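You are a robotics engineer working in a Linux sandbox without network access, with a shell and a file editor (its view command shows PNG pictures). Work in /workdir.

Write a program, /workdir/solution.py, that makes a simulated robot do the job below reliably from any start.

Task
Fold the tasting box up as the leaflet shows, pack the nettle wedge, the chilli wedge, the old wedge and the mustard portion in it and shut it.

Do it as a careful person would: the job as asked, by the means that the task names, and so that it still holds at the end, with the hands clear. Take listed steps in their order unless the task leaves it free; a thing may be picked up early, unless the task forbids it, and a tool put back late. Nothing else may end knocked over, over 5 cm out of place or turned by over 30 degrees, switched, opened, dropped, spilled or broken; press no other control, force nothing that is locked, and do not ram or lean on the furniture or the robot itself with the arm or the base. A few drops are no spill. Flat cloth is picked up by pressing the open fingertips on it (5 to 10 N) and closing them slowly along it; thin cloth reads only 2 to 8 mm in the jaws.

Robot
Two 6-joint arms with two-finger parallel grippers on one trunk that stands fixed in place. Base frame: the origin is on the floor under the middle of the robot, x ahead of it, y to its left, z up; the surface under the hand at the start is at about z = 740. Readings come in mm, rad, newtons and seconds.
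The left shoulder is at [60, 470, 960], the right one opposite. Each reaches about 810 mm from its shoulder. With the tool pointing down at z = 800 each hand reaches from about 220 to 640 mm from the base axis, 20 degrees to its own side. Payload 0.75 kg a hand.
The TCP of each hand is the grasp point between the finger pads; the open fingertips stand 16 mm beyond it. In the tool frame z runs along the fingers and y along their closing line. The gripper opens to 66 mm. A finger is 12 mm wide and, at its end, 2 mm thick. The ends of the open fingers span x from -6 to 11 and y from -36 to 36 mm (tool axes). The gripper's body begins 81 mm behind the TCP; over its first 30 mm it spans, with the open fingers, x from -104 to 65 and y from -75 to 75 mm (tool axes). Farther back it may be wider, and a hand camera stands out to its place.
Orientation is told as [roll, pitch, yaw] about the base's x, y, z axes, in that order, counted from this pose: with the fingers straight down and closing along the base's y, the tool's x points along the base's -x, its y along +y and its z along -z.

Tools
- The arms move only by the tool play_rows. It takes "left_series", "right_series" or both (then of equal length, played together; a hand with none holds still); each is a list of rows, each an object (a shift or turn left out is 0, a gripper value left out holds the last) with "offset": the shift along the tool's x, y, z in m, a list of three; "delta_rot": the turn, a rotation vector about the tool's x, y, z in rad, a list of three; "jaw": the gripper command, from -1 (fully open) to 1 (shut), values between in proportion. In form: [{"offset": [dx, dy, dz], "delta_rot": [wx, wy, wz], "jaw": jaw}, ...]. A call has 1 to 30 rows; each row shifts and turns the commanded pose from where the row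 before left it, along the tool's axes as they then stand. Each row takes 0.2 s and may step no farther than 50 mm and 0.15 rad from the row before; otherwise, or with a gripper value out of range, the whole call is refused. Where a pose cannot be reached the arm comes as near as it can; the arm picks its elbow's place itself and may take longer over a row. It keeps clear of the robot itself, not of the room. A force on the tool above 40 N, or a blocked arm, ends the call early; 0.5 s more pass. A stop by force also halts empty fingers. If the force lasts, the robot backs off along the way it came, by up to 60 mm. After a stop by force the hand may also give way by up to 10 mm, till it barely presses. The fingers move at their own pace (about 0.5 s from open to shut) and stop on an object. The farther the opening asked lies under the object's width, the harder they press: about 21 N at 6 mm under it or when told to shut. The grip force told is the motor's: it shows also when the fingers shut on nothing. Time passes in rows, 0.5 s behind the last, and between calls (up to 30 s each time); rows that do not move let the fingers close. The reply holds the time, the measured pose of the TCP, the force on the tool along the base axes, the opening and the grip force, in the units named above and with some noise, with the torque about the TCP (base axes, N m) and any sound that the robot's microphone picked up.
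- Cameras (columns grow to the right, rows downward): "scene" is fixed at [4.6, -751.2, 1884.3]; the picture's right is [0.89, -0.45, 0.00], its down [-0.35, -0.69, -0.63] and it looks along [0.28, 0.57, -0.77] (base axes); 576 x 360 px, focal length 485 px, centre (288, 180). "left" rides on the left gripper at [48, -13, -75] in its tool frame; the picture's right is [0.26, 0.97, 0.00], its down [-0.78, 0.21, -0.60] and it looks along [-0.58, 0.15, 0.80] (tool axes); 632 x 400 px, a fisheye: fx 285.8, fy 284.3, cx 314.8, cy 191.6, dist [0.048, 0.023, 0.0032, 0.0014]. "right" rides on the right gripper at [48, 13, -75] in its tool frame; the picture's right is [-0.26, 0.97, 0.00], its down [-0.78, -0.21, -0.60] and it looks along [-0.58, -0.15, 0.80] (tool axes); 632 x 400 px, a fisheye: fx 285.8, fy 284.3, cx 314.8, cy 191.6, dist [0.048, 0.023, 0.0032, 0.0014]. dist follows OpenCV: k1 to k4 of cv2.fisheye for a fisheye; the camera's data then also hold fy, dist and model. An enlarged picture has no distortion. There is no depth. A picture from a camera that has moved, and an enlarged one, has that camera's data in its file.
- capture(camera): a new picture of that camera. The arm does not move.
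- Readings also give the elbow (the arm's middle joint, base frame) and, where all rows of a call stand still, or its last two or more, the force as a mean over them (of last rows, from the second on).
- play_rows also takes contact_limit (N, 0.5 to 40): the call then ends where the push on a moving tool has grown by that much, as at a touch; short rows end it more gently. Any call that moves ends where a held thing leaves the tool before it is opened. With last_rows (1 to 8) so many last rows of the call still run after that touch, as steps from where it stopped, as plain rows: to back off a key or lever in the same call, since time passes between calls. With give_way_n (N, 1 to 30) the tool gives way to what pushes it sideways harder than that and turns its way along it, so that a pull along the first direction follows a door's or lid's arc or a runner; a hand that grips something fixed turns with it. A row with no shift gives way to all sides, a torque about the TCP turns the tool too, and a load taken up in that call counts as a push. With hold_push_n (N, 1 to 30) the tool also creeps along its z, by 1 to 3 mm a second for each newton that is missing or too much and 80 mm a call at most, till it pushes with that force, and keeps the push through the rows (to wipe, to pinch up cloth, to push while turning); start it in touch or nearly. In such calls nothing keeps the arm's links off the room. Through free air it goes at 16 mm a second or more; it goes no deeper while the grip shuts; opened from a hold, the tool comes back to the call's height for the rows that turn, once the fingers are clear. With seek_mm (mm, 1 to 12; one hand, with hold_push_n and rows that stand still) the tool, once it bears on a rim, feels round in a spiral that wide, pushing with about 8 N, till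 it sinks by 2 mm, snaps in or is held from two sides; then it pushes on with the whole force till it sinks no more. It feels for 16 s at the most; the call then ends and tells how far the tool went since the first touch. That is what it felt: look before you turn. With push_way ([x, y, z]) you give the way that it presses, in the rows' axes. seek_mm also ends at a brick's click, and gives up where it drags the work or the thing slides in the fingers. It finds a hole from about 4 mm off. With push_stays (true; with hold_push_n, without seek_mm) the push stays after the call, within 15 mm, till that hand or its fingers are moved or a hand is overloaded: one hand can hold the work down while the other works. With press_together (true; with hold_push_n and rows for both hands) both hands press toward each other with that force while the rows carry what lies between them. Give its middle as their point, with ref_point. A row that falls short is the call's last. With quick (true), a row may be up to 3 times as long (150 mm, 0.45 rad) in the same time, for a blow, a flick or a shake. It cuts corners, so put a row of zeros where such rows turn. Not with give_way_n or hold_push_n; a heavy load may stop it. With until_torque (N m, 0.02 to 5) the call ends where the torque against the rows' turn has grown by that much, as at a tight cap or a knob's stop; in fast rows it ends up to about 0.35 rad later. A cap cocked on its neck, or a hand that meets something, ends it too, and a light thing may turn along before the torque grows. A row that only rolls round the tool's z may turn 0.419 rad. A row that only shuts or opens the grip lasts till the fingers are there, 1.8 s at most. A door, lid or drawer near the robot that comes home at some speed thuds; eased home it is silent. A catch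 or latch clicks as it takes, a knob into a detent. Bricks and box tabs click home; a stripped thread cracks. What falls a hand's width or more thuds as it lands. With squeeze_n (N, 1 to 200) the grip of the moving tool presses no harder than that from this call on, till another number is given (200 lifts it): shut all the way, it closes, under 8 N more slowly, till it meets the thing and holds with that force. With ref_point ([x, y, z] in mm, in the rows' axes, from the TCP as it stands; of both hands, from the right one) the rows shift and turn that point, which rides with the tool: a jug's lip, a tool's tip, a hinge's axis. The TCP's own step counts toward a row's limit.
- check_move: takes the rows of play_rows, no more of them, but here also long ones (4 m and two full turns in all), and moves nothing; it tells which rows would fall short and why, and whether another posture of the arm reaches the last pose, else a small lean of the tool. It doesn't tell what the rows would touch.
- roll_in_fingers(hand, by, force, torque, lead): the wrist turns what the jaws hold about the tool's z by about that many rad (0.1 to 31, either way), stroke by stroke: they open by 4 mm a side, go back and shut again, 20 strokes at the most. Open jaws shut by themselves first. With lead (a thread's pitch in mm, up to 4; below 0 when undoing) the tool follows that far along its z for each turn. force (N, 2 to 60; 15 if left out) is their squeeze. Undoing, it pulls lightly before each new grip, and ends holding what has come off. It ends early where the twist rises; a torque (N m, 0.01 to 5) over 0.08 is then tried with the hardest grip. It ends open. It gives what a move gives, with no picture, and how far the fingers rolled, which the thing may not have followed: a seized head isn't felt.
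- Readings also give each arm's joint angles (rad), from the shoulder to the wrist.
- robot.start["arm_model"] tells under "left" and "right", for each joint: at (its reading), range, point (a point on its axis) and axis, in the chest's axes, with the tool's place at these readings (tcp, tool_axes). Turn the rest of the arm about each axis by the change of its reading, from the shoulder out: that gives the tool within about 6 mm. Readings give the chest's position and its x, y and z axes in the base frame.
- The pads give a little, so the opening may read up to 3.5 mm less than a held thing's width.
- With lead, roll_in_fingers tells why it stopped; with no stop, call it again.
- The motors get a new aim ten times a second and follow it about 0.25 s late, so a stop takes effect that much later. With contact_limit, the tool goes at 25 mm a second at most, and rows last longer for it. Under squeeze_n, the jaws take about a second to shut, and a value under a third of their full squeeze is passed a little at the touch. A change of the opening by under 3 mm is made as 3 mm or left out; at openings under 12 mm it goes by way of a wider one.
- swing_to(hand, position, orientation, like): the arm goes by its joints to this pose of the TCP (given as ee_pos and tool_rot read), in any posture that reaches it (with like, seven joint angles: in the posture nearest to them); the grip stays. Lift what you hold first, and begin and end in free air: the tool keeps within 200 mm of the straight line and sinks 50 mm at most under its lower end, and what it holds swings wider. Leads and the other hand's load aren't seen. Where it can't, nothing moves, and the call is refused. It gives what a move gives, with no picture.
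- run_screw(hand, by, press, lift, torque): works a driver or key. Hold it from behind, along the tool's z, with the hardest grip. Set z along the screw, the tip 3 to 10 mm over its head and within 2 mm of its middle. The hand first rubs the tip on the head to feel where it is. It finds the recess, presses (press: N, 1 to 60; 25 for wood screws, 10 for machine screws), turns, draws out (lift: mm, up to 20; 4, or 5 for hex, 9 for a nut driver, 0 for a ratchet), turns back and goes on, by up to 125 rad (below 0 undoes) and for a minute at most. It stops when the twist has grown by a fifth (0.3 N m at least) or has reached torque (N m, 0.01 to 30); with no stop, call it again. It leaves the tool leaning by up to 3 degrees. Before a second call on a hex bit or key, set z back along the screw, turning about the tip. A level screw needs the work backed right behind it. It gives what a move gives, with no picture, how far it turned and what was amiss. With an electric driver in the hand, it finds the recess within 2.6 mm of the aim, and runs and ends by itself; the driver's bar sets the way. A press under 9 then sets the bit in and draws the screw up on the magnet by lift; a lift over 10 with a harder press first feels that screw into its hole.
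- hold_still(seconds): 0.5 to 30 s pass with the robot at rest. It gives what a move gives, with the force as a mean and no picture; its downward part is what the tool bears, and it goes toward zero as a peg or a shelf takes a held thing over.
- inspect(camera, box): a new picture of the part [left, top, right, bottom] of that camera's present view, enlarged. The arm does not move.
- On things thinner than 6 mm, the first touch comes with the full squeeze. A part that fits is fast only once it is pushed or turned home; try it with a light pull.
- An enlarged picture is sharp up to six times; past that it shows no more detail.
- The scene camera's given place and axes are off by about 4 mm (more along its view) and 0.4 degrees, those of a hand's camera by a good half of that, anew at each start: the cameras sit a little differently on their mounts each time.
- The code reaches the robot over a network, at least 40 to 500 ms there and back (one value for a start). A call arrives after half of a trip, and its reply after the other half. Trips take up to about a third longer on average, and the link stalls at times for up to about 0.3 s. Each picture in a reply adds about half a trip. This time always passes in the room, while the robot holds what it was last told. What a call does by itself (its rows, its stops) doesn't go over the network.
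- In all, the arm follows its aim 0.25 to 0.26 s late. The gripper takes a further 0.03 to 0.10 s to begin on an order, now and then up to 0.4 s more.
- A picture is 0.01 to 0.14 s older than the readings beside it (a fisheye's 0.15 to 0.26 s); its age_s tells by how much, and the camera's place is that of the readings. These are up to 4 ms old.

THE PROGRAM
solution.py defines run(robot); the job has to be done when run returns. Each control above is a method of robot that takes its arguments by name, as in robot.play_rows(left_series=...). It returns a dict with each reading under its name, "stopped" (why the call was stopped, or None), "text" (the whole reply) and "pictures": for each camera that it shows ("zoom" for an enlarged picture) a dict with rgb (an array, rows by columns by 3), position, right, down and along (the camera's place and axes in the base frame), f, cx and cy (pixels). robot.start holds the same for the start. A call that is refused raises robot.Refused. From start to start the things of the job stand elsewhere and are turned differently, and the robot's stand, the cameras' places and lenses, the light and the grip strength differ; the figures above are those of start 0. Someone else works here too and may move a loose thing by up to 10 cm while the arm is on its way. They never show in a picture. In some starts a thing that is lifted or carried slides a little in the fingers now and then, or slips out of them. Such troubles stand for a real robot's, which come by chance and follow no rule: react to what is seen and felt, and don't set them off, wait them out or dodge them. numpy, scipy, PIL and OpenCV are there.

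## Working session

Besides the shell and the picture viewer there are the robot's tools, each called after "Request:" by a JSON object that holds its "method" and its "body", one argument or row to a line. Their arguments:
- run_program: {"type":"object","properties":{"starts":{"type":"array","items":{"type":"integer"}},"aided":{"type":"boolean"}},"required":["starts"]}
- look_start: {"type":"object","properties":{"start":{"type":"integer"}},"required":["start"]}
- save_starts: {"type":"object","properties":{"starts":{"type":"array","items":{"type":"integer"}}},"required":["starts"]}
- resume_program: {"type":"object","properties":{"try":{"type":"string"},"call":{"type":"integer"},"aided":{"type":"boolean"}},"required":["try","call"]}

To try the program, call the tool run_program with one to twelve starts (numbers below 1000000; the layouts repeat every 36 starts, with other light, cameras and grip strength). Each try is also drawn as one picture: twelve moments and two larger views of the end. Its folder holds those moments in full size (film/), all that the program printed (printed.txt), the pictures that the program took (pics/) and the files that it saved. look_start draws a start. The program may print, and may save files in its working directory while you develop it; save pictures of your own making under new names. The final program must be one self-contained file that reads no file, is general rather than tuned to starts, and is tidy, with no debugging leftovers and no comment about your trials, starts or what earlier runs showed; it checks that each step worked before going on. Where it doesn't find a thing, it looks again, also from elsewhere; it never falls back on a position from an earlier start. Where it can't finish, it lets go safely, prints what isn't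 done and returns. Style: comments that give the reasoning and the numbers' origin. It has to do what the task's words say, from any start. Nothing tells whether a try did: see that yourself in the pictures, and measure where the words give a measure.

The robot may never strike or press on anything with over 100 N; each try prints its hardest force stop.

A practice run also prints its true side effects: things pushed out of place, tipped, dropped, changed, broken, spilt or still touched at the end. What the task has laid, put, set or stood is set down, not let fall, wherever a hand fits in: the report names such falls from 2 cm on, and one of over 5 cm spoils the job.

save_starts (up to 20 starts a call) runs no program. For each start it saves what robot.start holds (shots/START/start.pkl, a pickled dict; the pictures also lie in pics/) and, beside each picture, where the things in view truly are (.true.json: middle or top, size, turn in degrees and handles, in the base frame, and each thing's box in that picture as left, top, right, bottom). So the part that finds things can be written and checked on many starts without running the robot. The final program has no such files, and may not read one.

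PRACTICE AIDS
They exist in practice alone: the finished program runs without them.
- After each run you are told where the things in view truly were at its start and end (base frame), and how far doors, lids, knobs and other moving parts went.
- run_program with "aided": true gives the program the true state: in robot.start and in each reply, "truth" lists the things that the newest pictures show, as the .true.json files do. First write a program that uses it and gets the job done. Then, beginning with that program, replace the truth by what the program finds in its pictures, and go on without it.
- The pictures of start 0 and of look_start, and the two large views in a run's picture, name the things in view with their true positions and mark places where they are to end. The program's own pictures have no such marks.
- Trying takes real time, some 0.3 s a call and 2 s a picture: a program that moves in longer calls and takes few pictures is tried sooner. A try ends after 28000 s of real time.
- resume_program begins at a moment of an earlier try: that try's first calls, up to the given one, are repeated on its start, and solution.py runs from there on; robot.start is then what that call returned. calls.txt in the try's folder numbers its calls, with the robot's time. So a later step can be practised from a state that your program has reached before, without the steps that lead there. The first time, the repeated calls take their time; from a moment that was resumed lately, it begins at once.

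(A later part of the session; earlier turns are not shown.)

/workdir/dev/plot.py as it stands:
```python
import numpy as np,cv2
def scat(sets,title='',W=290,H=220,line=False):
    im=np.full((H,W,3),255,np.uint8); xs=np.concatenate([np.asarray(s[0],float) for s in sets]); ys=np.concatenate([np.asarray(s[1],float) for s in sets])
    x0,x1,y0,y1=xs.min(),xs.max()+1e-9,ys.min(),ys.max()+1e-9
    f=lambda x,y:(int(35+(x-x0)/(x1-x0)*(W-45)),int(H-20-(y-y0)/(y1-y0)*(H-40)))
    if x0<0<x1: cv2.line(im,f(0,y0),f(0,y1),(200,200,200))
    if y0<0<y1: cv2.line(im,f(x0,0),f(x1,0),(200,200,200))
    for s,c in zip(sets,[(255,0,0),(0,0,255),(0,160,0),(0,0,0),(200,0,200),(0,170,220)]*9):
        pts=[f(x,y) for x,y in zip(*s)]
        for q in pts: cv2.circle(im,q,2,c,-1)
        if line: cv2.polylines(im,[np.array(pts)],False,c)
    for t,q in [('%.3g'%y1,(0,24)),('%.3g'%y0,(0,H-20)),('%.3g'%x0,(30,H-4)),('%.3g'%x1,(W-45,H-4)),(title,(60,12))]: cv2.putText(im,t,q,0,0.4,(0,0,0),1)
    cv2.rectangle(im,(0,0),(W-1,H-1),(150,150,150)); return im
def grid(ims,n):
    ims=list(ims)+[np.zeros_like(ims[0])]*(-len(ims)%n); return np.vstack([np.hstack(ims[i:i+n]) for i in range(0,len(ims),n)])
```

```bash
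cd /workdir; cat dev/src/40_blank.py dev/src/50_robot.py
```

```text
# ---------------------------------------------------------------------------------------------
# The flat blank: finding it, and calibrating the arms and cameras on it
# ---------------------------------------------------------------------------------------------

# Half of the outline (u, v), measured in pictures and scaled by the floor's 183 x 193 mm.
HALF_OUTLINE = [
    (34, 209.4), (35, 212.4), (66, 212.4), (67, 209.4), (86.5, 209.4), (89, 156.4), (89, 149.6),
    (91.5, 149.6), (91.5, 96.5), (94, 96.5), (94, 154), (133, 154), (143.2, 134), (143.2, 93.2),
    (145, 93.2), (145, -93.2), (143.2, -93.2), (143.2, -133), (133, -153), (94, -153),
    (94, -96.5), (91.5, -96.5), (91.5, -149.5), (87, -149.5), (87, -154.3), (100, -158),
    (112, -170), (122, -184), (132.4, -203), (132.4, -307.6), (87, -326), (87, -332.7),
    (82.5, -332.7), (70.5, -377.3)]
OUTLINE = np.vstack([HALF_OUTLINE, (np.array(HALF_OUTLINE) * [-1, 1])[::-1]])


def outline_points(step=4.0):
    """Points along the blank's outline and the outward normals there, without the narrow cuts."""
    points, normals = [], []
    for a, b in zip(OUTLINE, np.roll(OUTLINE, -1, 0)):
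        length, along = np.linalg.norm(b - a), unit(b - a)
        if length < 9 or (a[0] == b[0] and 90 < abs(a[0]) < 95):
            continue
        for s in np.arange(3, length - 2.9, step):
            points.append([*(a + along * s), 0])
            normals.append([-along[1], along[0], 0])
    return np.array(points), np.array(normals)


RIM, RIM_OUT = outline_points()


def find_edges(view, X, along, out, reach):
    """Look for the border from card to table across each of the edge points X.

    Gives the pixels found, the normals searched along, and which searches found a border.
    """
    px = view.project(X)
    tangent = view.project(X + along) - px
    normal = unit(np.stack([-tangent[:, 1], tangent[:, 0]], 1))
    normal *= np.sign((normal * (view.project(X + out) - px)).sum(1))[:, None]
    steps = np.arange(-reach - 3, reach + 3.01, 0.5)
    red = view.sample(view.red, px[:, None] + normal[:, None] * steps[None, :, None])
    drop = np.nan_to_num(red[:, 5:-7] - red[:, 7:-5])
    score = drop * ((red[:, :-12] > 0.025) & (red[:, 12:] < -0.045))
    rows, best = np.arange(len(px)), score.argmax(1)
    found = (score[rows, best] > 0.01) & (best > 0) & (best < score.shape[1] - 1)
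    best = np.clip(best, 1, score.shape[1] - 2)
    a, b, c = (drop[rows, best + k] for k in (-1, 0, 1))
    shift = steps[best + 6] + 0.5 * np.clip(0.5 * (a - c) / (a - 2 * b + c - 1e-9), -1, 1)
    return px + normal * shift[:, None], normal, found


def match_outline(view, blank, reach):
    """Outline points (box frame) that the view shows, with their pixels and normals."""
    X = RIM.copy()
    # Seen from outside, the card's lower edge borders on the table; from inside, its upper edge.
    X[:, 2] = np.where(((apply(inverse(blank), view.T[:3, 3]) - X) * RIM_OUT).sum(1) > 0, 0, CARD)
    out = RIM_OUT @ blank[:3, :3].T
    px, normal, found = find_edges(view, apply(blank, X), np.cross(UP, out), out, reach)
    return X[found], px[found], normal[found]


def robust_fit(residuals, x, prior, spread, scale, rounds=4):
    """Gauss-Newton with Cauchy weights of the given scale, and a prior on every parameter."""
    x = np.array(x, float)
    for _ in range(rounds):
        r = residuals(x)
        J = np.stack([(residuals(x + d) - r) / 1e-3 for d in np.eye(len(x)) * 1e-3], 1)
        w = 1 / (1 + (r / scale) ** 2) / scale ** 2
        H = J.T @ (J * w[:, None]) + np.diag(1 / spread ** 2)
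        x -= np.linalg.solve(H, J.T @ (w * r) + (x - prior) / spread ** 2)
    return x, np.linalg.inv(H)


def table_map(view, image, height=0.0, cell=4.0):
    """An image laid onto the table's plane: the cells' x and y, and the values."""
    x, y = np.meshgrid(np.arange(100, 900, cell), np.arange(-760, 760, cell), indexing="ij")
    X = np.stack([x, y, np.full_like(x, TABLE + height)], -1)
    return x, y, view.sample(image, view.project(X))


def search_blank(views):
    """Rough place (x, y, yaw) of the flat blank: card inside its outline and table around it."""
    evidence = 0
    for view in views:
        x, y, red = table_map(view, view.red)
        light = table_map(view, view.light)[2]
        evidence = evidence + ((red > 0.03) & (light > 150)) * 1.0 - (red < -0.045)
    best = (-np.inf, None)
    for yaw in rad(np.arange(-60, 61, 2)):
        corners = (OUTLINE @ about_z(yaw)[:2, :2].T / 4 + 110)[:, ::-1]
        shape = cv2.fillPoly(np.zeros((221, 221), np.uint8), [np.round(corners).astype(np.int32)], 1)
        kernel = 2.0 * shape - cv2.dilate(shape, np.ones((13, 13), np.uint8))
        score = cv2.filter2D(evidence.astype(np.float32), -1, kernel.astype(np.float32),
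                             borderType=cv2.BORDER_CONSTANT) / shape.sum() / len(views)
        at = np.unravel_index(score.argmax(), score.shape)
        if score[at] > best[0]:
            best = (score[at], vec(x[at], y[at], yaw))
    return best


def fit_blank(views, place, reaches=(24, 12, 6, 3, 3)):
    """Refine the blank's place in calibrated views. Also gives how many outline points fit."""
    start = place * [1, 1, 100]
    x = start
    for reach in reaches:
        seen = [(v, *match_outline(v, flat(x[0], x[1], x[2] / 100), reach)) for v in views]

        def residuals(x):
            blank = flat(x[0], x[1], x[2] / 100)
            return np.concatenate([((v.project(apply(blank, X)) - px) * n).sum(1)
                                   for v, X, px, n in seen])

        x, _ = robust_fit(residuals, x, start, vec(30, 30, 10), max(0.5, reach / 6))
    return x / [1, 1, 100], int((np.abs(residuals(x)) < 1).sum())


def lock_on(view, blank):
    """Match the outline in a view whose camera may be 20 mm and 6 degrees off its given pose."""
    given, centre = view.T, apply(view.T, (0, 0, 90))     # the errors turn about the fingertips
    x = np.zeros(6)
    for reach in (45, 30, 16, 8, 4, 3):
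        view.T = small(x, centre) @ given
        X, px, normal = match_outline(view, blank, reach)
        if len(X) < 30:
            view.T = given
            return None

        def residuals(x):
            return ((view.project(apply(blank, X), small(x, centre) @ given) - px) * normal).sum(1)

        x, _ = robust_fit(residuals, x, np.zeros(6), vec(4, 4, 4, 1.5, 1.5, 1.5), max(0.5, reach / 6))
    view.T = given
    return (X, px, normal) if np.median(np.abs(residuals(x))) < 0.5 else None


# Spreads of the errors, from the task sheet: joint offsets (degrees), then the arm's foot, the
# hand camera and the scene camera (mm and degrees).
ARM_SPREAD = vec(1, 1, 1, 3, 3, 3, 6, 6, 6, 0.5, 0.5, 0.5, 2.5, 2.5, 5, 0.3, 0.3, 0.3)
SCENE_SPREAD = vec(4, 4, 8, 0.4, 0.4, 0.4)


def adjust(arms, shots, scene, place):
    """Fit all errors and the blank's place to matched outlines.

    `shots` are (hand or None for the scene camera, joints, view, matches). Gives the median
    misfit of each shot in pixels, the scene camera's pose and the blank's place.
    """
    def unpack(x):
        errors = {"left": x[:18], "right": x[18:36]}
        cameras = [arms[h].camera(q, errors[h]) if h else scene @ small(x[36:42])
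                   for h, q, _, _ in shots]
        return errors, cameras, flat(x[42], x[43], rad(x[44]))

    def misfits(x):
        _, cameras, blank = unpack(x)
        return [((view.project(apply(blank, X), T) - px) * n).sum(1)
                for T, (_, _, view, (X, px, n)) in zip(cameras, shots)]

    prior = np.r_[np.zeros(42), place[:2], deg(place[2])]
    # Neighbouring outline points share their errors, so the priors get the weight of ten.
    spread = np.r_[ARM_SPREAD, ARM_SPREAD, SCENE_SPREAD, 50, 50, 10] / 3
    x = prior.copy()
    for scale in (20, 5, 1.5, 0.6, 0.5):
        x, _ = robust_fit(lambda x: np.concatenate(misfits(x)), x, prior, spread, scale, rounds=2)
    for hand, error in unpack(x)[0].items():
        arms[hand].error = error
    return ([np.median(np.abs(r)) for r in misfits(x)], scene @ small(x[36:42]),
            vec(x[42], x[43], rad(x[44])))


# ---------------------------------------------------------------------------------------------
# Moving and looking
# ---------------------------------------------------------------------------------------------

def grip_axes(pointing, closing):
    """The tool's axes with the fingers pointing one way and closing along (nearly) another."""
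    z = unit(pointing)
    y = unit(closing - z * (np.asarray(closing) @ z))
    return np.stack([np.cross(y, z), y, z], 1)


def hand_axes(lean=(0, 0), roll=0.0):
    """The tool's axes, with its body leaning toward x and y by so many degrees. At a roll of 0
    the jaws close along y and the bulky camera mount sticks out toward x; at 90, toward y."""
    return turn(rad([-lean[1], lean[0], 0])) @ about_z(rad(roll)) @ TOOL_DOWN


def tip_at(point, R, tip=TIP):
    """The tool's pose that puts a point of the fingers at a point."""
    return pose(np.asarray(point, float) - R @ tip, R)


class Rig:
    """The robot, with its errors taken out."""

    def __init__(self, robot):
        self.robot = robot
        self.arms = {hand: Arm(hand, robot.start) for hand in HANDS}
        self.scene_picture = robot.start["pictures"]["scene"]
        self.scene = camera_pose(self.scene_picture)

    def note(self, reply):
        for arm in self.arms.values():
            arm.read(reply)
        return reply

    def swing(self, hand, T):
        """Go to T through free air. Afterwards the robot's own command is known exactly."""
        arm = self.arms[hand]
        q = arm.solve(T)
        goal = arm.nominal(q + arm.loads(q, np.zeros(3))[0] + arm.bias)
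        angles = Rotation.from_matrix(goal[:3, :3] @ TOOL_DOWN).as_euler("xyz")
        like = np.insert(q * arm.signs, 2, 0.0)
        self.note(self.robot.swing_to(hand=hand, position=goal[:3, 3].tolist(),
                                      orientation=angles.tolist(), like=like.tolist()))
        arm.restart(goal, q)

    def play(self, tracks, carrying=False, **options):
        """Play one track of (joints, jaw, push) for each hand named; a shorter one waits at its end."""
        first, count = 0, max(len(track) for track in tracks.values())
        while first < count:
            rows = range(first, min(first + 30, count))
            series = {hand + "_series": [self.arms[hand].row(*track[min(i, len(track) - 1)]) for i in rows]
                      for hand, track in tracks.items()}
            reply = self.note(self.robot.play_rows(**series, **options))
            why = reply["stopped"] or "".join(str(reply[key]) for key in reply if "out of reach" in key)
            first = rows.stop
            if why:
                for hand in tracks:         # after a stop the command is the measured pose
                    arm = self.arms[hand]
                    arm.restart(arm.nominal(arm.q), arm.q)
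                    arm.jaw = None
                # Card that gives way between the jaws is taken for a thing that has dropped out.
                if carrying or "left the tool" not in why:
                    raise Trouble("a move was stopped: " + why)
                first = rows.start + int(re.search(r"row (\d+)", why).group(1))
        return reply

    def track(self, hand, goals, step=30.0, jaw=None):
        """Joints along straight lines through the goals, `step` mm of the fingertips to a row.

        A goal is a pose, or a pose with the jaws' opening and the force to push with there.
        """
        arm = self.arms[hand]
        q, shift = arm.aim, pose(TIP)
        last, pushed, track = arm.tool(q) @ shift, arm.push, []
        for goal in goals:
            goal, opening, push = goal if isinstance(goal, tuple) else (goal, jaw, np.zeros(3))
            goal = goal @ shift
            distance, angle = gap(last, goal)
            count = int(np.ceil(max(distance / step, angle / 0.11, np.linalg.norm(push - pushed) / 4, 1)))
            for s in np.arange(1, count + 1) / count:
                before, q = q, arm.solve(between(last, goal, s) @ inverse(shift), q)
                if q is None:
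                    raise Trouble(f"the {hand} hand cannot reach {np.round(goal[:3, 3])}")
                # With the wrist nearly straight, a short step can be a long way for its joints.
                parts = int(np.abs(q - before).max() / 0.2) + 1
                track += [(before + (q - before) * (i + 1) / parts, opening, pushed + s * (push - pushed))
                          for i in range(parts)]
            last, pushed = goal, push
        return track

    def joint_track(self, hand, poses, jaw=None):
        """Joints moving evenly through the poses: for free air, where it never meets a limit."""
        arm = self.arms[hand]
        last, track = arm.aim, []
        for goal in poses:
            q = arm.solve(goal)
            if q is None:
                raise Trouble(f"the {hand} hand cannot reach {np.round(goal[:3, 3])}")
            way = [arm.nominal(last + (q - last) * s) for s in np.linspace(0, 1, 13)]
            distance, angle = 12 * np.max([gap(a, b) for a, b in zip(way, way[1:])], 0)
            count = max(1, int(np.ceil(max(distance / 35, angle / 0.11, np.abs(q - last).max() / 0.15))))
            track += [(last + (q - last) * (i + 1) / count, jaw) for i in range(count)]
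            last = q
        return track

    def travel(self, hand, *poses, jaw=None):
        return self.play({hand: self.joint_track(hand, poses, jaw)})

    def go(self, hand, *poses, step=30.0, jaw=None, **options):
        return self.play({hand: self.track(hand, poses, step, jaw)}, **options)

    def go_both(self, left, right, step=30.0):
        return self.play({"left": self.track("left", left, step), "right": self.track("right", right, step)})

    def settle(self, hand, within=1.0, tries=4):
        """In free air, close in on the pose last aimed at, and learn the sag from what is left."""
        arm = self.arms[hand]
        for _ in range(tries):
            if np.linalg.norm(arm.tip() - apply(arm.tool(arm.aim), TIP)) < within:
                break
            miss = arm.aim - arm.q
            # A joint that has to go on the way it came only needs a little more command; one that
            # has to go back has to cross its whole band of friction.
            arm.way = np.where(np.abs(miss) > rad(0.1), np.sign(miss), arm.way)
            arm.bias = np.clip(arm.bias + 0.5 * miss, -rad(1), rad(1))
            self.play({hand: [(arm.aim, None)] * 2})

    def look(self, hand):
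        """A view from a hand's camera, once the arm is at rest."""
        self.note(self.robot.hold_still(seconds=0.5))
        arm = self.arms[hand]
        return View(self.robot.capture(camera=hand)["pictures"][hand], arm.camera(arm.q))

    def overview(self, points=None):
        """A view from the scene camera, enlarged to the points if there are any."""
        if points is None:
            return View(self.robot.capture(camera="scene")["pictures"]["scene"], self.scene)
        px = View(self.scene_picture, self.scene).project(np.asarray(points))
        size = self.scene_picture["rgb"].shape[1::-1]
        low = np.clip(px.min(0) - 6, 0, np.subtract(size, 40))
        high = np.clip(px.max(0) + 6, low + 40, size)
        reply = self.robot.inspect(camera="scene", box=[int(v) for v in (*low, *high)])
        return View(reply["pictures"]["zoom"], self.scene)

    def rest_pose(self, hand):
        """High up on the hand's own side, out of the scene camera's way."""
        return tip_at((330, 400 * self.arms[hand].side, 960), TOOL_DOWN)

    def calibration_poses(self, hand, blank):
        """Poses over the blank that move every joint and keep much of the outline in view."""
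        arm = self.arms[hand]
        middle = apply(blank, (0, 40 if hand == "left" else -190, 0))
        poses = []
        # Tips' shift out from the robot and toward the hand's side, height, tilt toward the
        # other side, tilt away from the robot, and roll of the hand (degrees).
        for out, aside, height, across, away, roll in (
                (-70, 30, 190, 0, -15, 0), (-20, 60, 150, 35, -15, 30), (-60, 40, 110, 45, 0, 80),
                (10, 20, 130, 35, 10, 110), (-30, 20, 170, 10, 10, 60), (-90, -60, 120, 20, -20, 20),
                (-60, -40, 90, 35, -10, -35), (-20, -20, 140, 30, 10, -90), (-90, 50, 100, 5, -25, -30)):
            point = middle + (out, aside * arm.side, height)
            point[0] = np.clip(point[0], 310, 470)
            R = turn(rad([-across * arm.side, -away, 0])) @ about_z(rad(roll) * arm.side) @ TOOL_DOWN
            for _ in range(12):
                q = arm.solve(tip_at(point, R))
                if q is not None and q[2] > 0.6:
                    poses.append(tip_at(point, R))
                    break
                point += 15 * unit((arm.shoulder - point) * (1, 1, 0))
        return poses

    def blank_views(self, blank):
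        """Two enlarged scene views, one of each half of the blank."""
        corners = np.c_[OUTLINE, np.zeros(len(OUTLINE))]
        return [self.overview(apply(blank, part * (1.15, 1.1, 1)))
                for part in (corners[corners[:, 1] > -160], corners[corners[:, 1] < -90])]

    def find_blank(self):
        """The flat blank's place, from the scene camera."""
        score, place = search_blank([self.overview()])
        if score < 0.35:
            raise Trouble("the flat blank is not to be seen")
        return fit_blank(self.blank_views(flat(*place)), place)[0]

    def calibrate(self):
        """Learn the arms' and cameras' errors from views of the flat blank; gives its place."""
        for hand in HANDS:
            self.swing(hand, self.rest_pose(hand))
        for _ in range(3):
            place = self.find_blank()
            blank = flat(*place)
            shots = [(None, None, view, lock_on(view, blank)) for view in self.blank_views(blank)]
            for hand, arm in self.arms.items():
                for T in self.calibration_poses(hand, blank):
                    self.travel(hand, T)
                    view = self.look(hand)
                    shots.append((hand, arm.q, view, lock_on(view, blank)))
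                self.travel(hand, self.rest_pose(hand))
            # The views only belong together if nobody has moved the blank meanwhile.
            if np.abs((self.find_blank() - place) * (1, 1, 300)).max() > 1.5:
                continue
            shots = [shot for shot in shots if shot[3] is not None]
            given = camera_pose(self.scene_picture)
            misfit, self.scene, place = adjust(self.arms, shots, given, place)
            shots = [shot for shot, m in zip(shots, misfit) if m < 0.8]
            if all(sum(shot[0] == hand for shot in shots) >= 5 for hand in HANDS):
                misfit, self.scene, place = adjust(self.arms, shots, given, place)
                print('cal', len(shots), np.round(misfit, 2), [np.round(a.error, 1) for a in self.arms.values()])
                return place
        raise Trouble("the arms could not be calibrated on the blank")
```

```bash
cd /workdir; cat dev/src/90_dev.py dev/exp/e22.py dev/build.sh dev/dry.py dev/p.sh dev/snaps.py dev/load.py; ls runs | tail -5; ls runs/050_start33 runs/049_start33
```

```text
# ======================= DEV ONLY =======================
import pickle, json, os
np.set_printoptions(precision=1, suppress=True, linewidth=220)
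class Tap:
    def __init__(s, robot): s._r = robot; s.n = 0; s.last = robot.start; s.start = robot.start; s.Refused = robot.Refused; s.truth = {}; s.log = []; s.verbose = False
    def __getattr__(s, name):
        f = getattr(s._r, name)
        def call(**k):
            s.n += 1
            r = f(**k)
            if 'left_ee_pos' in r: s.last = r
            for t in r.get('truth') or []: s.truth[t['name'].replace('tasting box ', '')] = dict(t, n=s.n)
            snd = [l for l in r['text'].split('\n') if 'sound' in l.lower() or 'heard' in l.lower() or 'click' in l.lower()]
            if snd or r['stopped']: print('   call', s.n, name, snd, r['stopped'])
            if 'out of reach' in r['text']: print('   call', s.n, [l for l in r['text'].split('\n') if 'truth' not in l and 'joint' not in l][:12], {a: b for a, b in k.items()} if s.verbose else '')
            return r
        return call
def checkpoint(obj, name, **extra):
    rig = getattr(obj, 'rig', obj); tap = rig.robot; rig.robot = None
    import sys, types; m = types.ModuleType(__name__); m.__dict__.update(globals()); sys.modules[__name__] = m
    pickle.dump((obj, tap.n, extra), open(f'ck_{name}.pkl', 'wb')); rig.robot = tap
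    print(f'CHECKPOINT {name} call {tap.n}')
def restore(robot, path):
    class U(pickle.Unpickler):
        def find_class(s, m, n): return globals()[n] if n in globals() and 'numpy' not in m else super().find_class(m, n)
    obj, n, extra = U(open(path, 'rb')).load(); rig = getattr(obj, 'rig', obj); rig.robot = Tap(robot); rig.robot.n = n
    for a in rig.arms.values():
        if not hasattr(a, 'strain'): a.strain = np.zeros(6)
        if not hasattr(a, 'bias'): a.bias = np.zeros(6)
        if not hasattr(a, 'push'): a.push = np.zeros(3)
    return obj, extra
SHORT = {'right side': 'nS', 'left side': 'fS', 'right front ear': 'nFE', 'left front ear': 'fFE', 'right back ear': 'nBE', 'left back ear': 'fBE', 'front wall': 'FW', 'wall top': 'WT', 'inner wall': 'IW', 'back wall': 'BW', 'lid': 'LID', 'right lid wing': 'nW', 'left lid wing': 'fW', 'lid flap': 'FL'}
def tr(rig):
    t = rig.robot.truth; b = t.get('tasting box')
    return (f"box {b['centre']} {(b['yaw'])%360-180:.0f} t{b['tilt']} " if b else '') + ' '.join(f"{v}={t[k]['now']:.0f}" + ('' if t[k]['n'] == rig.robot.n else '?') for k, v in SHORT.items() if k in t and abs(t[k]['now']) > 0.5)
def snap(rig, name, B, lo=(-170, -200, 0), hi=(170, 230, 130)):
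    pts = apply(B, [(a, b, c) for a in (lo[0], hi[0]) for b in (lo[1], hi[1]) for c in (lo[2], hi[2])])
    v = rig.overview(pts); im = np.clip(v.rgb[..., ::-1], 0, 255).astype('u1').copy()
    cv2.putText(im, name, (4, 16), 0, 0.55, (0, 255, 255), 1); cv2.imwrite(f'snap_{rig.robot.n:04d}.png', im)
    return v
def st(rig, hand, B, tag=''):
    a = rig.arms[hand]; Bi = inverse(B)
    print(tag, hand[0], 'aim', apply(Bi, apply(a.tool(a.aim), TIP)), 'tip', apply(Bi, a.tip()), 'w', a.width, 'F', B[:3, :3].T @ a.force, tr(rig))
TRUE = {'right side': 'near side', 'left side': 'far side', 'right front ear': 'near front ear', 'left front ear': 'far front ear', 'right back ear': 'near back ear', 'left back ear': 'far back ear', 'front wall': 'front', 'wall top': 'top', 'inner wall': 'inner', 'back wall': 'back', 'lid': 'lid', 'right lid wing': 'near wing', 'left lid wing': 'far wing', 'lid flap': 'flap'}
def true_angles(rig):
    t = rig.robot.truth; return {v: t[k]['now'] for k, v in TRUE.items() if k in t}
def hand_boxes(jaw):
    b = [('rail', (-22, -75, -98), (22, 75, -73)), ('mount', (-118, -25, -138), (-25, 25, -95)), ('cam', (20, -30, -97), (65, 30, -70)), ('wrist', (-35, -40, -230), (35, 40, -98))]
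    for s in (1, -1):
        for z0, z1 in ((8, 16), (-2, 8), (-15, -2), (-30, -15), (-45, -30), (-73, -45)):
            f = min(1, (16 - (0.6 * z0 + 0.4 * z1)) / 73); y = sorted((s * jaw / 2, s * (jaw / 2 + 2 + 25 * f)))
            b.append(('finger' if z1 > -40 else 'fbase', (-4 - 26 * f, y[0], z0), (10 + 20 * f, y[1], z1)))
    return [n for n, _, _ in b], np.array([l for _, l, _ in b], float), np.array([h for _, _, h in b], float)
_G = np.array([(a, b, c) for a in np.linspace(0, 1, 5) for b in np.linspace(0, 1, 5) for c in np.linspace(0, 1, 5) if sum(x in (0, 1) for x in (a, b, c)) >= 2])
def hand_points(jaw):
    n, lo, hi = hand_boxes(jaw); return np.repeat(n, len(_G)), (lo[:, None] + (hi - lo)[:, None] * _G).reshape(-1, 3)
def to_hand(T, jaw, P):
    n, lo, hi = hand_boxes(jaw); Q = apply(inverse(T), P)[:, None]; d = np.maximum(lo - Q, Q - hi)
    return n, np.linalg.norm(np.maximum(d, 0), axis=2) + np.minimum(d.max(2), 0)
def panel_points(B, angles):
    M = folded(angles); names, P = [], []
    for k, p in PANELS.items():
        c = p.corners + UP * 1.4
        if abs((M[k][2, 2]) - 1) < 1e-3 and abs(M[k][2, 3]) < 1: continue
        e = np.vstack([np.linspace(a, b, int(np.linalg.norm(b - a) / 6) + 2) for a, b in zip(c, np.roll(c, -1, 0))])
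        e = np.vstack([e] + [c.mean(0) + (e[::2] - c.mean(0)) * f for f in (0.75, 0.5, 0.25)])
        P.append(apply(B @ M[k], e)); names += [k] * len(e)
    return np.array(names), (np.vstack(P) if P else np.zeros((0, 3)))
def clearances(rig, state, B=None, angles=None):
    """state: hand -> (q, jaw, push)"""
    out = {}; T = {h: rig.arms[h].tool(state[h][0]) for h in HANDS}
    def put_(k, d): out[k] = min(out.get(k, 999), d)
    for h, o in (HANDS, HANDS[::-1]):
        n, P = hand_points(state[h][1]); P = apply(T[h], P)
        m, d = to_hand(T[o], state[o][1], P); i, j = np.unravel_index(d.argmin(), d.shape); put_(f'{h[0]}.{n[i]}-{o[0]}.{m[j]}', d.min())
        body = n != 'finger'; i = P[body, 2].argmin(); put_(f'{h[0]}.{n[body][i]}-table', P[body, 2].min() - TABLE)
        a = rig.arms[h]; C = apply(a.nominal(state[h][0] + sum(a.loads(state[h][0], state[h][2]))), hand_points(state[h][1])[1])
        put_(f'{h[0]}-platform', np.maximum(C[:, 0] - 180, C[:, 2] - 840).min())
        d = (590 + 0.577 * (P[:, 2] - TABLE) - P[:, 0]) * 0.866 + 999 * (np.abs(P[:, 1]) > 340); put_(f'{h[0]}.{n[d.argmin()]}-leaflet', d.min())
        q = state[h][0]; m = deg(np.minimum(q - Q_MIN, Q_MAX - q)); put_(f'{h[0]}-q{m.argmin() + 1}', m.min()); put_(f'{h[0]}-singular', abs(deg(q[4])))
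        put_(f'{h[0]}-reach', 606 - np.linalg.norm(a.links(state[h][0])[1] - a.shoulder))
        if angles:
            pn, PP = panel_points(B, angles)
            if len(PP):
                m, d = to_hand(T[h], state[h][1], PP); d = d[:, [k != 'finger' for k in m]]; m = [k for k in m if k != 'finger']
                i, j = np.unravel_index(d.argmin(), d.shape); put_(f'{h[0]}.{m[j]}-{pn[i]}', d.min())
    return out
WORST = {}
_play = Rig.play
def _checked(self, tracks, **options):
    if getattr(self, 'watch', True) and isinstance(self.robot, Tap):
        worst = {}; st_ = {h: (a.aim, a.width if a.jaw is None else a.jaw, a.push) for h, a in self.arms.items()}
        B = truthB(self) if 'tasting box' in self.robot.truth else None; ang = true_angles(self) if B is not None else None
        if B is None: B, ang = getattr(self, 'devB', None), getattr(self, 'devang', None)
        for i in range(max(len(t) for t in tracks.values())):
            for h, t in tracks.items():
                s = t[min(i, len(t) - 1)]; st_[h] = (s[0], st_[h][1] if s[1] is None else s[1], s[2] if len(s) > 2 and s[2] is not None else np.zeros(3))
            for k, d in clearances(self, st_, B, ang).items(): worst[k] = min(worst.get(k, 999), d)
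        for k, d in worst.items(): WORST[k] = min(WORST.get(k, 999), d)
        bad = {k: round(d) for k, d in worst.items() if d < (12 if 'finger' not in k else 3)}
        if bad and not getattr(self, 'mute', False) and bad != getattr(self, 'lastbad', None): print('   !! call', self.robot.n + 1, bad)
        self.lastbad = bad
    return _play(self, tracks, **options)
Rig.play = _checked
def shot(rig, hand, name=''):
    im = rig.robot.capture(camera=hand)['pictures'][hand]['rgb'][..., ::-1].copy()
    cv2.putText(im, name, (4, 16), 0, 0.55, (0, 255, 255), 1); cv2.imwrite(f'snap_{rig.robot.n:04d}.png', im)
import traceback, sys
def guarded(f):
    def g(robot):
        try: f(robot)
        except Exception as e: print('EXC', repr(e), [(x.name, x.lineno) for x in traceback.extract_tb(sys.exc_info()[2])][1:])
    return g
def quiet(f):
    """prints go to log.txt, so that the tool's reply stays short"""
    def g(robot):
        out = sys.stdout; sys.stdout = open('log.txt', 'w', buffering=1)
        try: guarded(f)(robot)
        finally: sys.stdout = out
        print(open('log.txt').read()[-200:].split('\n', 1)[-1])
    return g
def run(robot):
    rig, ex = restore(robot, '/workdir/runs/048_start33/ck_edge.pkl'); B = flat(421.5, 52.5, rad(-1)); rig.mute = True
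    front(rig, B)
    snap(rig, 'front', B); shot(rig, 'left')
    checkpoint(rig, 'front', B=B)
#!/bin/bash
cd /workdir; cat dev/src/*.py $1 > solution.py; echo 'run = quiet(run)' >> solution.py; python3 -m py_compile solution.py
"""python3 dev/dry.py dev/exp/eN.py : runs the experiment's motions without the robot"""
import sys
exec(open('/workdir/dev/load.py').read())
LIM = {}
def _dry(self, tracks, **o):
    for h, t in tracks.items():
        a = self.arms[h]
        for s in t:
            r = a.row(*s)
            if np.linalg.norm(r['offset']) > 0.05 or np.linalg.norm(r['delta_rot']) > 0.15: print('ROW TOO LONG', h, np.round(r['offset'], 3), np.round(r['delta_rot'], 3))
            lo, hi = LIM.get(h, (s[0], s[0])); LIM[h] = (np.minimum(lo, s[0]), np.maximum(hi, s[0]))
        a.q = a.aim; a.width = a.jaw
    self.robot.n += 1; self.robot.rows = getattr(self.robot, '__dict__', {}).get('rows', 0) + max(map(len, tracks.values()))
    return {}
_play = _dry
Rig.note = lambda s, r: r
Tap.hold_still = lambda s, **k: {}
showf = snap = shot = checkpoint = lambda *a, **k: None
relocate = lambda rig, B, hand: B
_solve = Arm.solve
def solve(self, T, near=None):
    q = _solve(self, T, near)
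    if q is None:
        q2 = self.joints_for(T, near); print('   no solution', self.name, np.round(T[:3, 3]), None if q2 is None else np.round(deg(q2)))
    return q
Arm.solve = solve
exec(open(sys.argv[1]).read())
try: run(_R)
finally:
    for h, (lo, hi) in LIM.items(): print(h, np.round(deg(lo)), np.round(deg(hi)))
#!/bin/bash
# condensed printed.txt of the last run
d=$(ls -d /workdir/runs/* | tail -1); sed -E 's/box \[([0-9]+)\.0, ([-0-9]+)\.0, ([0-9]+)\.0\]/@\1,\2,\3/; s/ +/ /g; s/\[ /[/g' $d/log.txt | sed -E "${1:-s/x/x/}" | cut -c1-230
import sys,glob,cv2,numpy as np
exec(open('/workdir/dev/plot.py').read())
d=sys.argv[1] if len(sys.argv)>1 and sys.argv[1]!='-' else sorted(glob.glob('/workdir/runs/*'))[-1]
fs=sorted(glob.glob(d+'/snap_*.png')); fs=eval('fs['+sys.argv[2]+']') if len(sys.argv)>2 else fs
n=int(sys.argv[3]) if len(sys.argv)>3 else 3; w=int(sys.argv[4]) if len(sys.argv)>4 else 480
cv2.imwrite('/workdir/dev/v.png',grid([cv2.resize(cv2.imread(f),(w,w*5//8),interpolation=cv2.INTER_AREA) for f in fs],n))
import glob, pickle, sys
for f in sorted(glob.glob('/workdir/dev/src/*.py')): exec(open(f).read())
class _R:
    start = {}; Refused = Exception
def load_ck(path):
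    return restore(_R, path)
046_start33
047_start33
048_start33
049_start33
050_start33
runs/049_start33:
calls.txt
ck_front.pkl
film
film.png
log.txt
pics
printed.txt
snap_0342.png
snap_0343.png
solution.py

runs/050_start33:
calls.txt
ck_front.pkl
film
film.png
log.txt
pics
printed.txt
snap_0343.png
snap_0345.png
snap_0346.png
solution.py
```

```bash
cd /workdir; cat runs/050_start33/log.txt | cut -c1-260 | tail -40; python3 dev/snaps.py runs/050_start33 : 2 700
```

```text
scoop in [202.7   0.4   4.1] out [202.7   0.4   4.1] w 0.0 g 25.3 felt [-2.  -1.  -0.4] box [420.0, 51.0, 741.0] -1 t0 nS=88 fS=89 nFE=81 fFE=83 nBE=81 fBE=88 FW=12
lift in [199.2   1.1  27.7] out [199.2   1.1  27.7] w 0.0 g 26.0 felt [-1.3 -0.7  1. ] box [420.0, 51.0, 741.0] -1 t0 nS=88 fS=89 nFE=81 fFE=83 nBE=81 fBE=88 FW=20 WT=2 IW=2
lift in [187.8   0.3  50.7] out [197.1   0.4  43.5] w 11.7 g 0.1 felt [-0.9  0.5  2.5] box [420.0, 51.0, 741.0] -1 t0 nS=88 fS=89 nFE=81 fFE=83 nBE=81 fBE=88 FW=31 WT=5 IW=4
lift in [171.5   0.1  71.7] out [195.    0.2  53.5] w 29.7 g 0.0 felt [-0.9  0.6  2.6] box [420.0, 51.0, 741.0] -1 t0 nS=86 fS=88 nFE=82 fFE=84 nBE=81 fBE=88 FW=40 WT=9 IW=8
lift in [149.8  -0.4  87.5] out [184.8  -0.3  60.3] w 44.4 g 0.1 felt [-0.3  1.   3.1] box [420.0, 51.0, 741.0] -1 t0 nS=85 fS=87 nFE=84 fFE=86 nBE=81 fBE=88 FW=54 WT=9 IW=8
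lift in [122.6  -0.8 100.3] out [169.9  -0.6  63.4] w 60.0 g 0.0 felt [-2.3 -0.4 -0.1] box [420.0, 51.0, 741.0] -1 t0 nS=85 fS=87 nFE=87 fFE=88 nBE=81 fBE=88 FW=72 WT=8 IW=7
lift in [ 89.1  -2.1 104.1] out [138.8  -1.9  65.3] w 63.0 g 0.1 felt [-1.9 -0.2 -1.1] box [420.0, 51.0, 741.0] -1 t0 nS=85 fS=87 nFE=90 fFE=90 nBE=81 fBE=88 FW=90 WT=8 IW=7
over in [ 76.4  -3.6 100.2] out [126.   -2.9  61.6] w 62.8 g 0.0 felt [-4.3 -0.9 -2.2] box [420.0, 51.0, 741.0] -1 t0 nS=85 fS=87 nFE=91 fFE=90 nBE=81 fBE=88 FW=90 WT=16 IW=13
over in [62.  -3.6 89.9] out [112.8  -3.1  52.7] w 63.0 g 0.1 felt [-3.6 -0.7 -3.1] box [420.0, 51.0, 741.0] -1 t0 nS=85 fS=87 nFE=92 fFE=90 nBE=81 fBE=88 FW=90 WT=36 IW=13
over in [51.5 -3.6 74.7] out [105.7  -3.1  42.9] w 62.8 g 0.1 felt [-1.9  0.4 -1.9] box [420.0, 51.0, 741.0] -1 t0 nS=86 fS=88 nFE=94 fFE=90 nBE=81 fBE=88 FW=90 WT=56 IW=13
over in [45.8 -3.3 59.4] out [105.6  -2.9  39.5] w 63.0 g 0.1 felt [-2.   0.1 -3.5] box [420.0, 51.0, 741.0] -1 t0 nS=87 fS=88 nFE=95 fFE=90 nBE=81 fBE=88 FW=90 WT=74 IW=13
over in [45.9 -3.1 44.5] out [100.8  -2.4  34.2] w 55.9 g 0.1 felt [-0.1  1.2 -3. ] box [420.0, 51.0, 741.0] -1 t0 nS=90 fS=89 nFE=94 fFE=90 nBE=81 fBE=88 FW=90 WT=92 IW=12
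over in [53.9 -3.8 33.4] out [99.9 -3.5 29.9] w 46.2 g 1.8 felt [-2.3 -0.4 -6.3] box [420.0, 51.0, 741.0] -1 t0 nS=90 fS=90 nFE=92 fFE=90 nBE=81 fBE=88 FW=90 WT=98 IW=22
   call 335 play_rows [] stopped in row 2 (left hand): the held thing left the tool; the commanded pose is now the measured one
over in [63.7 -4.1 25.6] out [99.8 -3.7 25.4] w 36.1 g 3.2 felt [0. 0. 0.] box [420.0, 51.0, 741.0] -1 t0 nS=90 fS=90 nFE=90 fFE=90 nBE=81 fBE=88 FW=90 WT=98 IW=38
   call 336 play_rows [] stopped in row 3 (left hand): the held thing left the tool; the commanded pose is now the measured one
down in [65.1 -5.8 25.3] out [93.2 -5.6 25.8] w 28.1 g 3.4 felt [0. 0. 0.] box [422.0, 44.0, 741.0] -2 t0 nS=90 fS=90 nFE=90 fFE=90 nBE=81 fBE=88 FW=90 WT=98 IW=49
   call 337 play_rows [] stopped in row 2 (left hand): the held thing left the tool; the commanded pose is now the measured one
down in [70.2 -5.3 25.1] out [90.9 -5.1 25.7] w 20.7 g 8.6 felt [  0.4   1.5 -11.2] box [422.0, 42.0, 741.0] -1 t0 nS=90 fS=90 nFE=90 fFE=90 nBE=81 fBE=87 FW=90 WT=97 IW=61
down in [70.9 -4.7 25.2] out [90.9 -4.7 25.7] w 20.0 g 19.0 felt [  1.4   1.8 -11.4] box [422.0, 42.0, 742.0] -1 t0 nS=90 fS=90 nFE=90 fFE=90 nBE=81 fBE=87 FW=90 WT=96 IW=62
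holder [  1.3   2.9 -24.2]
pinch in [74.  -3.8 25.7] out [92.4 -3.7 25.8] w 18.4 g 28.3 felt [  1.6   1.  -13.5] box [422.0, 43.0, 741.0] -1 t0 nS=90 fS=90 nFE=90 fFE=90 nBE=81 fBE=87 FW=89 WT=93 IW=69
pinch in [74.1 -3.8 25.7] out [92.5 -3.7 25.8] w 18.4 g 28.0 felt [  1.5   0.9 -13.6] box [422.0, 43.0, 741.0] -1 t0 nS=90 fS=90 nFE=90 fFE=90 nBE=81 fBE=87 FW=89 WT=92 IW=69
pinch in [74.2 -3.7 25.7] out [92.6 -3.6 25.8] w 18.4 g 28.0 felt [  1.4   0.8 -13.7] box [422.0, 43.0, 741.0] -1 t0 nS=90 fS=90 nFE=90 fFE=90 nBE=81 fBE=87 FW=89 WT=92 IW=70
free in [77.6 -4.4 87.8] out [105.3  -4.3  88.3] w 27.8 g 0.0 felt [ 0.6  2.3 -7. ] box [420.0, 55.0, 742.0] -1 t0 nS=90 fS=90 nFE=88 fFE=90? nBE=81 fBE=87 FW=52 WT=56 IW=38
CHECKPOINT front call 346
```

View /workdir/dev/v.png

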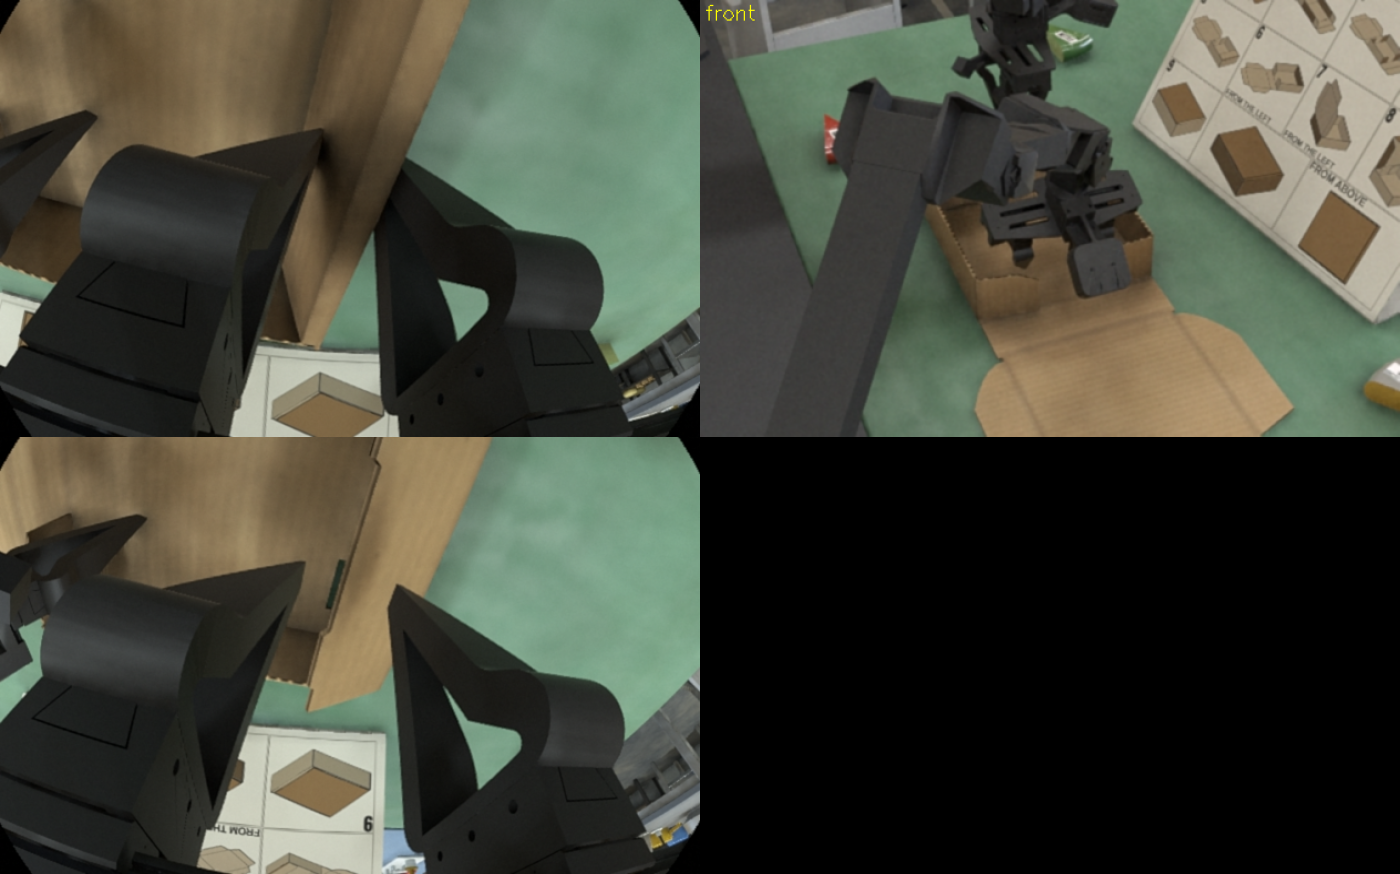

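```bash
cd /workdir; python3 - <<'E'
import json,glob
d=json.load(open(glob.glob('shots/33/pics/*scene*.true.json')[0] if glob.glob('shots/33/pics/*scene*.true.json') else glob.glob('shots/33/*scene*.true.json')[0]))
for t in (d if isinstance(d,list) else d.get('things',d)):
    if 'wall' in t['name'] or t['name']=='tasting box' or 'lid' in t['name']: print(t)
E
grep -E "^(down|pinch|over|free)" runs/049_start33/log.txt | cut -c1-200 | tail -12
```

```text
{'name': 'tasting box', 'centre': [382.0, 36.0, 741.0], 'size': [183.0, 193.0, 3.0], 'yaw': 179.0, 'tilt': 0, 'foot_top_z': [740.0, 743.0], 'box': [208, 155, 308, 222]}
{'name': 'tasting box wall top', 'centre': [385.0, 189.0, 741.0], 'moves': 'turns', 'axis': [1.0, -0.02, 0.0], 'pivot': [385.0, 185.0, 741.0], 'now': -0.0, 'shut_open': [90.0, 0.0], 'box': [204, 143, 269, 159]}
{'name': 'tasting box inner wall', 'centre': [386.0, 218.0, 741.0], 'handles': [[386.0, 237.0, 741.0]], 'moves': 'turns', 'axis': [1.0, -0.02, 0.0], 'pivot': [385.0, 192.0, 741.0], 'now': -0.0, 'shut_open': [90.0, 0.0], 'box': [200, 134, 268, 158]}
{'name': 'tasting box front wall', 'centre': [385.0, 159.0, 741.0], 'moves': 'turns', 'axis': [1.0, -0.02, 0.0], 'pivot': [384.0, 132.0, 741.0], 'now': -0.0, 'shut_open': [90.0, 0.0], 'box': [202, 144, 278, 171]}
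{'name': 'tasting box back wall', 'centre': [378.0, -87.0, 741.0], 'moves': 'turns', 'axis': [-1.0, 0.02, 0.0], 'pivot': [379.0, -61.0, 741.0], 'now': -0.0, 'shut_open': [90.0, 0.0], 'box': [231, 201, 318, 238]}
{'name': 'tasting box right lid wing', 'centre': [268.0, -206.0, 741.0], 'handles': [[251.0, -218.0, 741.0]], 'moves': 'turns', 'axis': [0.02, 1.0, 0.0], 'pivot': [289.0, -203.0, 741.0], 'now': 0.0, 'shut_open': [90.0, 0.0], 'box': [227, 239, 269, 302]}
over in [73.3 -4.5 79.5] out [122.5  -4.1  45.5] w 59.8 g 0.1 felt [-5.3 -0.6 -1.8] box [420.0, 51.0, 741.0] -1 t0 nS=85 fS=87 nFE=92 fFE=91 nBE=81 fBE=88 FW=91 WT=37 IW=12
over in [61.9 -5.5 71. ] out [108.2  -4.9  44. ] w 53.6 g 0.0 felt [-4.  -0.1 -3.5] box [420.0, 51.0, 741.0] -1 t0 nS=86 fS=87 nFE=94 fFE=93 nBE=81 fBE=88 FW=91 WT=57 IW=12
over in [57.  -5.2 57.9] out [100.9  -4.6  39.7] w 47.6 g 0.0 felt [-2.1  1.  -3. ] box [420.0, 51.0, 741.0] -1 t0 nS=87 fS=88 nFE=96 fFE=93 nBE=81 fBE=88 FW=91 WT=76 IW=12
over in [56.9 -5.  46.3] out [99.5 -4.8 33.8] w 44.4 g 0.1 felt [-0.8  1.6 -3.3] box [420.0, 51.0, 741.0] -1 t0 nS=90 fS=90 nFE=94 fFE=92 nBE=81 fBE=88 FW=91 WT=92 IW=12
over in [61.8 -4.3 38. ] out [99.6 -4.  30.6] w 38.6 g 0.5 felt [-1.2  0.6 -6.3] box [420.0, 51.0, 741.0] -1 t0 nS=90 fS=90 nFE=93 fFE=92 nBE=81 fBE=88 FW=90 WT=98 IW=21
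down in [69.2 -4.7 32.5] out [99.6 -4.4 28.9] w 30.6 g 3.0 felt [-2.2 -0.3 -8.5] box [420.0, 51.0, 741.0] -1 t0 nS=90 fS=90 nFE=92 fFE=91 nBE=81 fBE=88 FW=90 WT=98 IW=38
down in [78.  -4.  25.8] out [99.6 -3.8 24.4] w 21.6 g 3.6 felt [-1.7  0.5 -7.2] box [420.0, 50.0, 741.0] -1 t0 nS=90 fS=90 nFE=91 fFE=91 nBE=81 fBE=88 FW=90 WT=98 IW=59
down in [79.3 -3.5 25. ] out [99.1 -3.3 24.6] w 19.8 g 32.1 felt [-0.8  0.5 -8.4] box [420.0, 50.0, 741.0] -1 t0 nS=90 fS=90 nFE=90 fFE=90 nBE=81 fBE=88 FW=90 WT=98 IW=60
pinch in [79.5 -3.1 25. ] out [99.3 -2.9 24.6] w 19.8 g 31.8 felt [-0.1  0.6 -8.9] box [420.0, 50.0, 741.0] -1 t0 nS=90 fS=90 nFE=90 fFE=90 nBE=81 fBE=88 FW=90 WT=97 IW=61
pinch in [79.7 -2.9 25. ] out [99.3 -2.7 24.6] w 19.6 g 31.5 felt [-0.2  0.6 -9. ] box [420.0, 50.0, 741.0] -1 t0 nS=90 fS=90 nFE=90 fFE=90 nBE=81 fBE=88 FW=90 WT=97 IW=61
pinch in [79.8 -2.9 25. ] out [99.4 -2.7 24.6] w 19.6 g 31.2 felt [-0.3  0.5 -9. ] box [420.0, 50.0, 741.0] -1 t0 nS=90 fS=90 nFE=90 fFE=90 nBE=81 fBE=88 FW=90 WT=97 IW=62
free in [78.5  0.3 84.7] out [109.1   0.2  84.6] w 30.6 g 0.1 felt [-0.5 -0.1 -0.8] box [420.0, 50.0, 741.0] -1 t0 nS=90 fS=90 nFE=88 fFE=88 nBE=81 fBE=88 FW=52 WT=56 IW=33
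```

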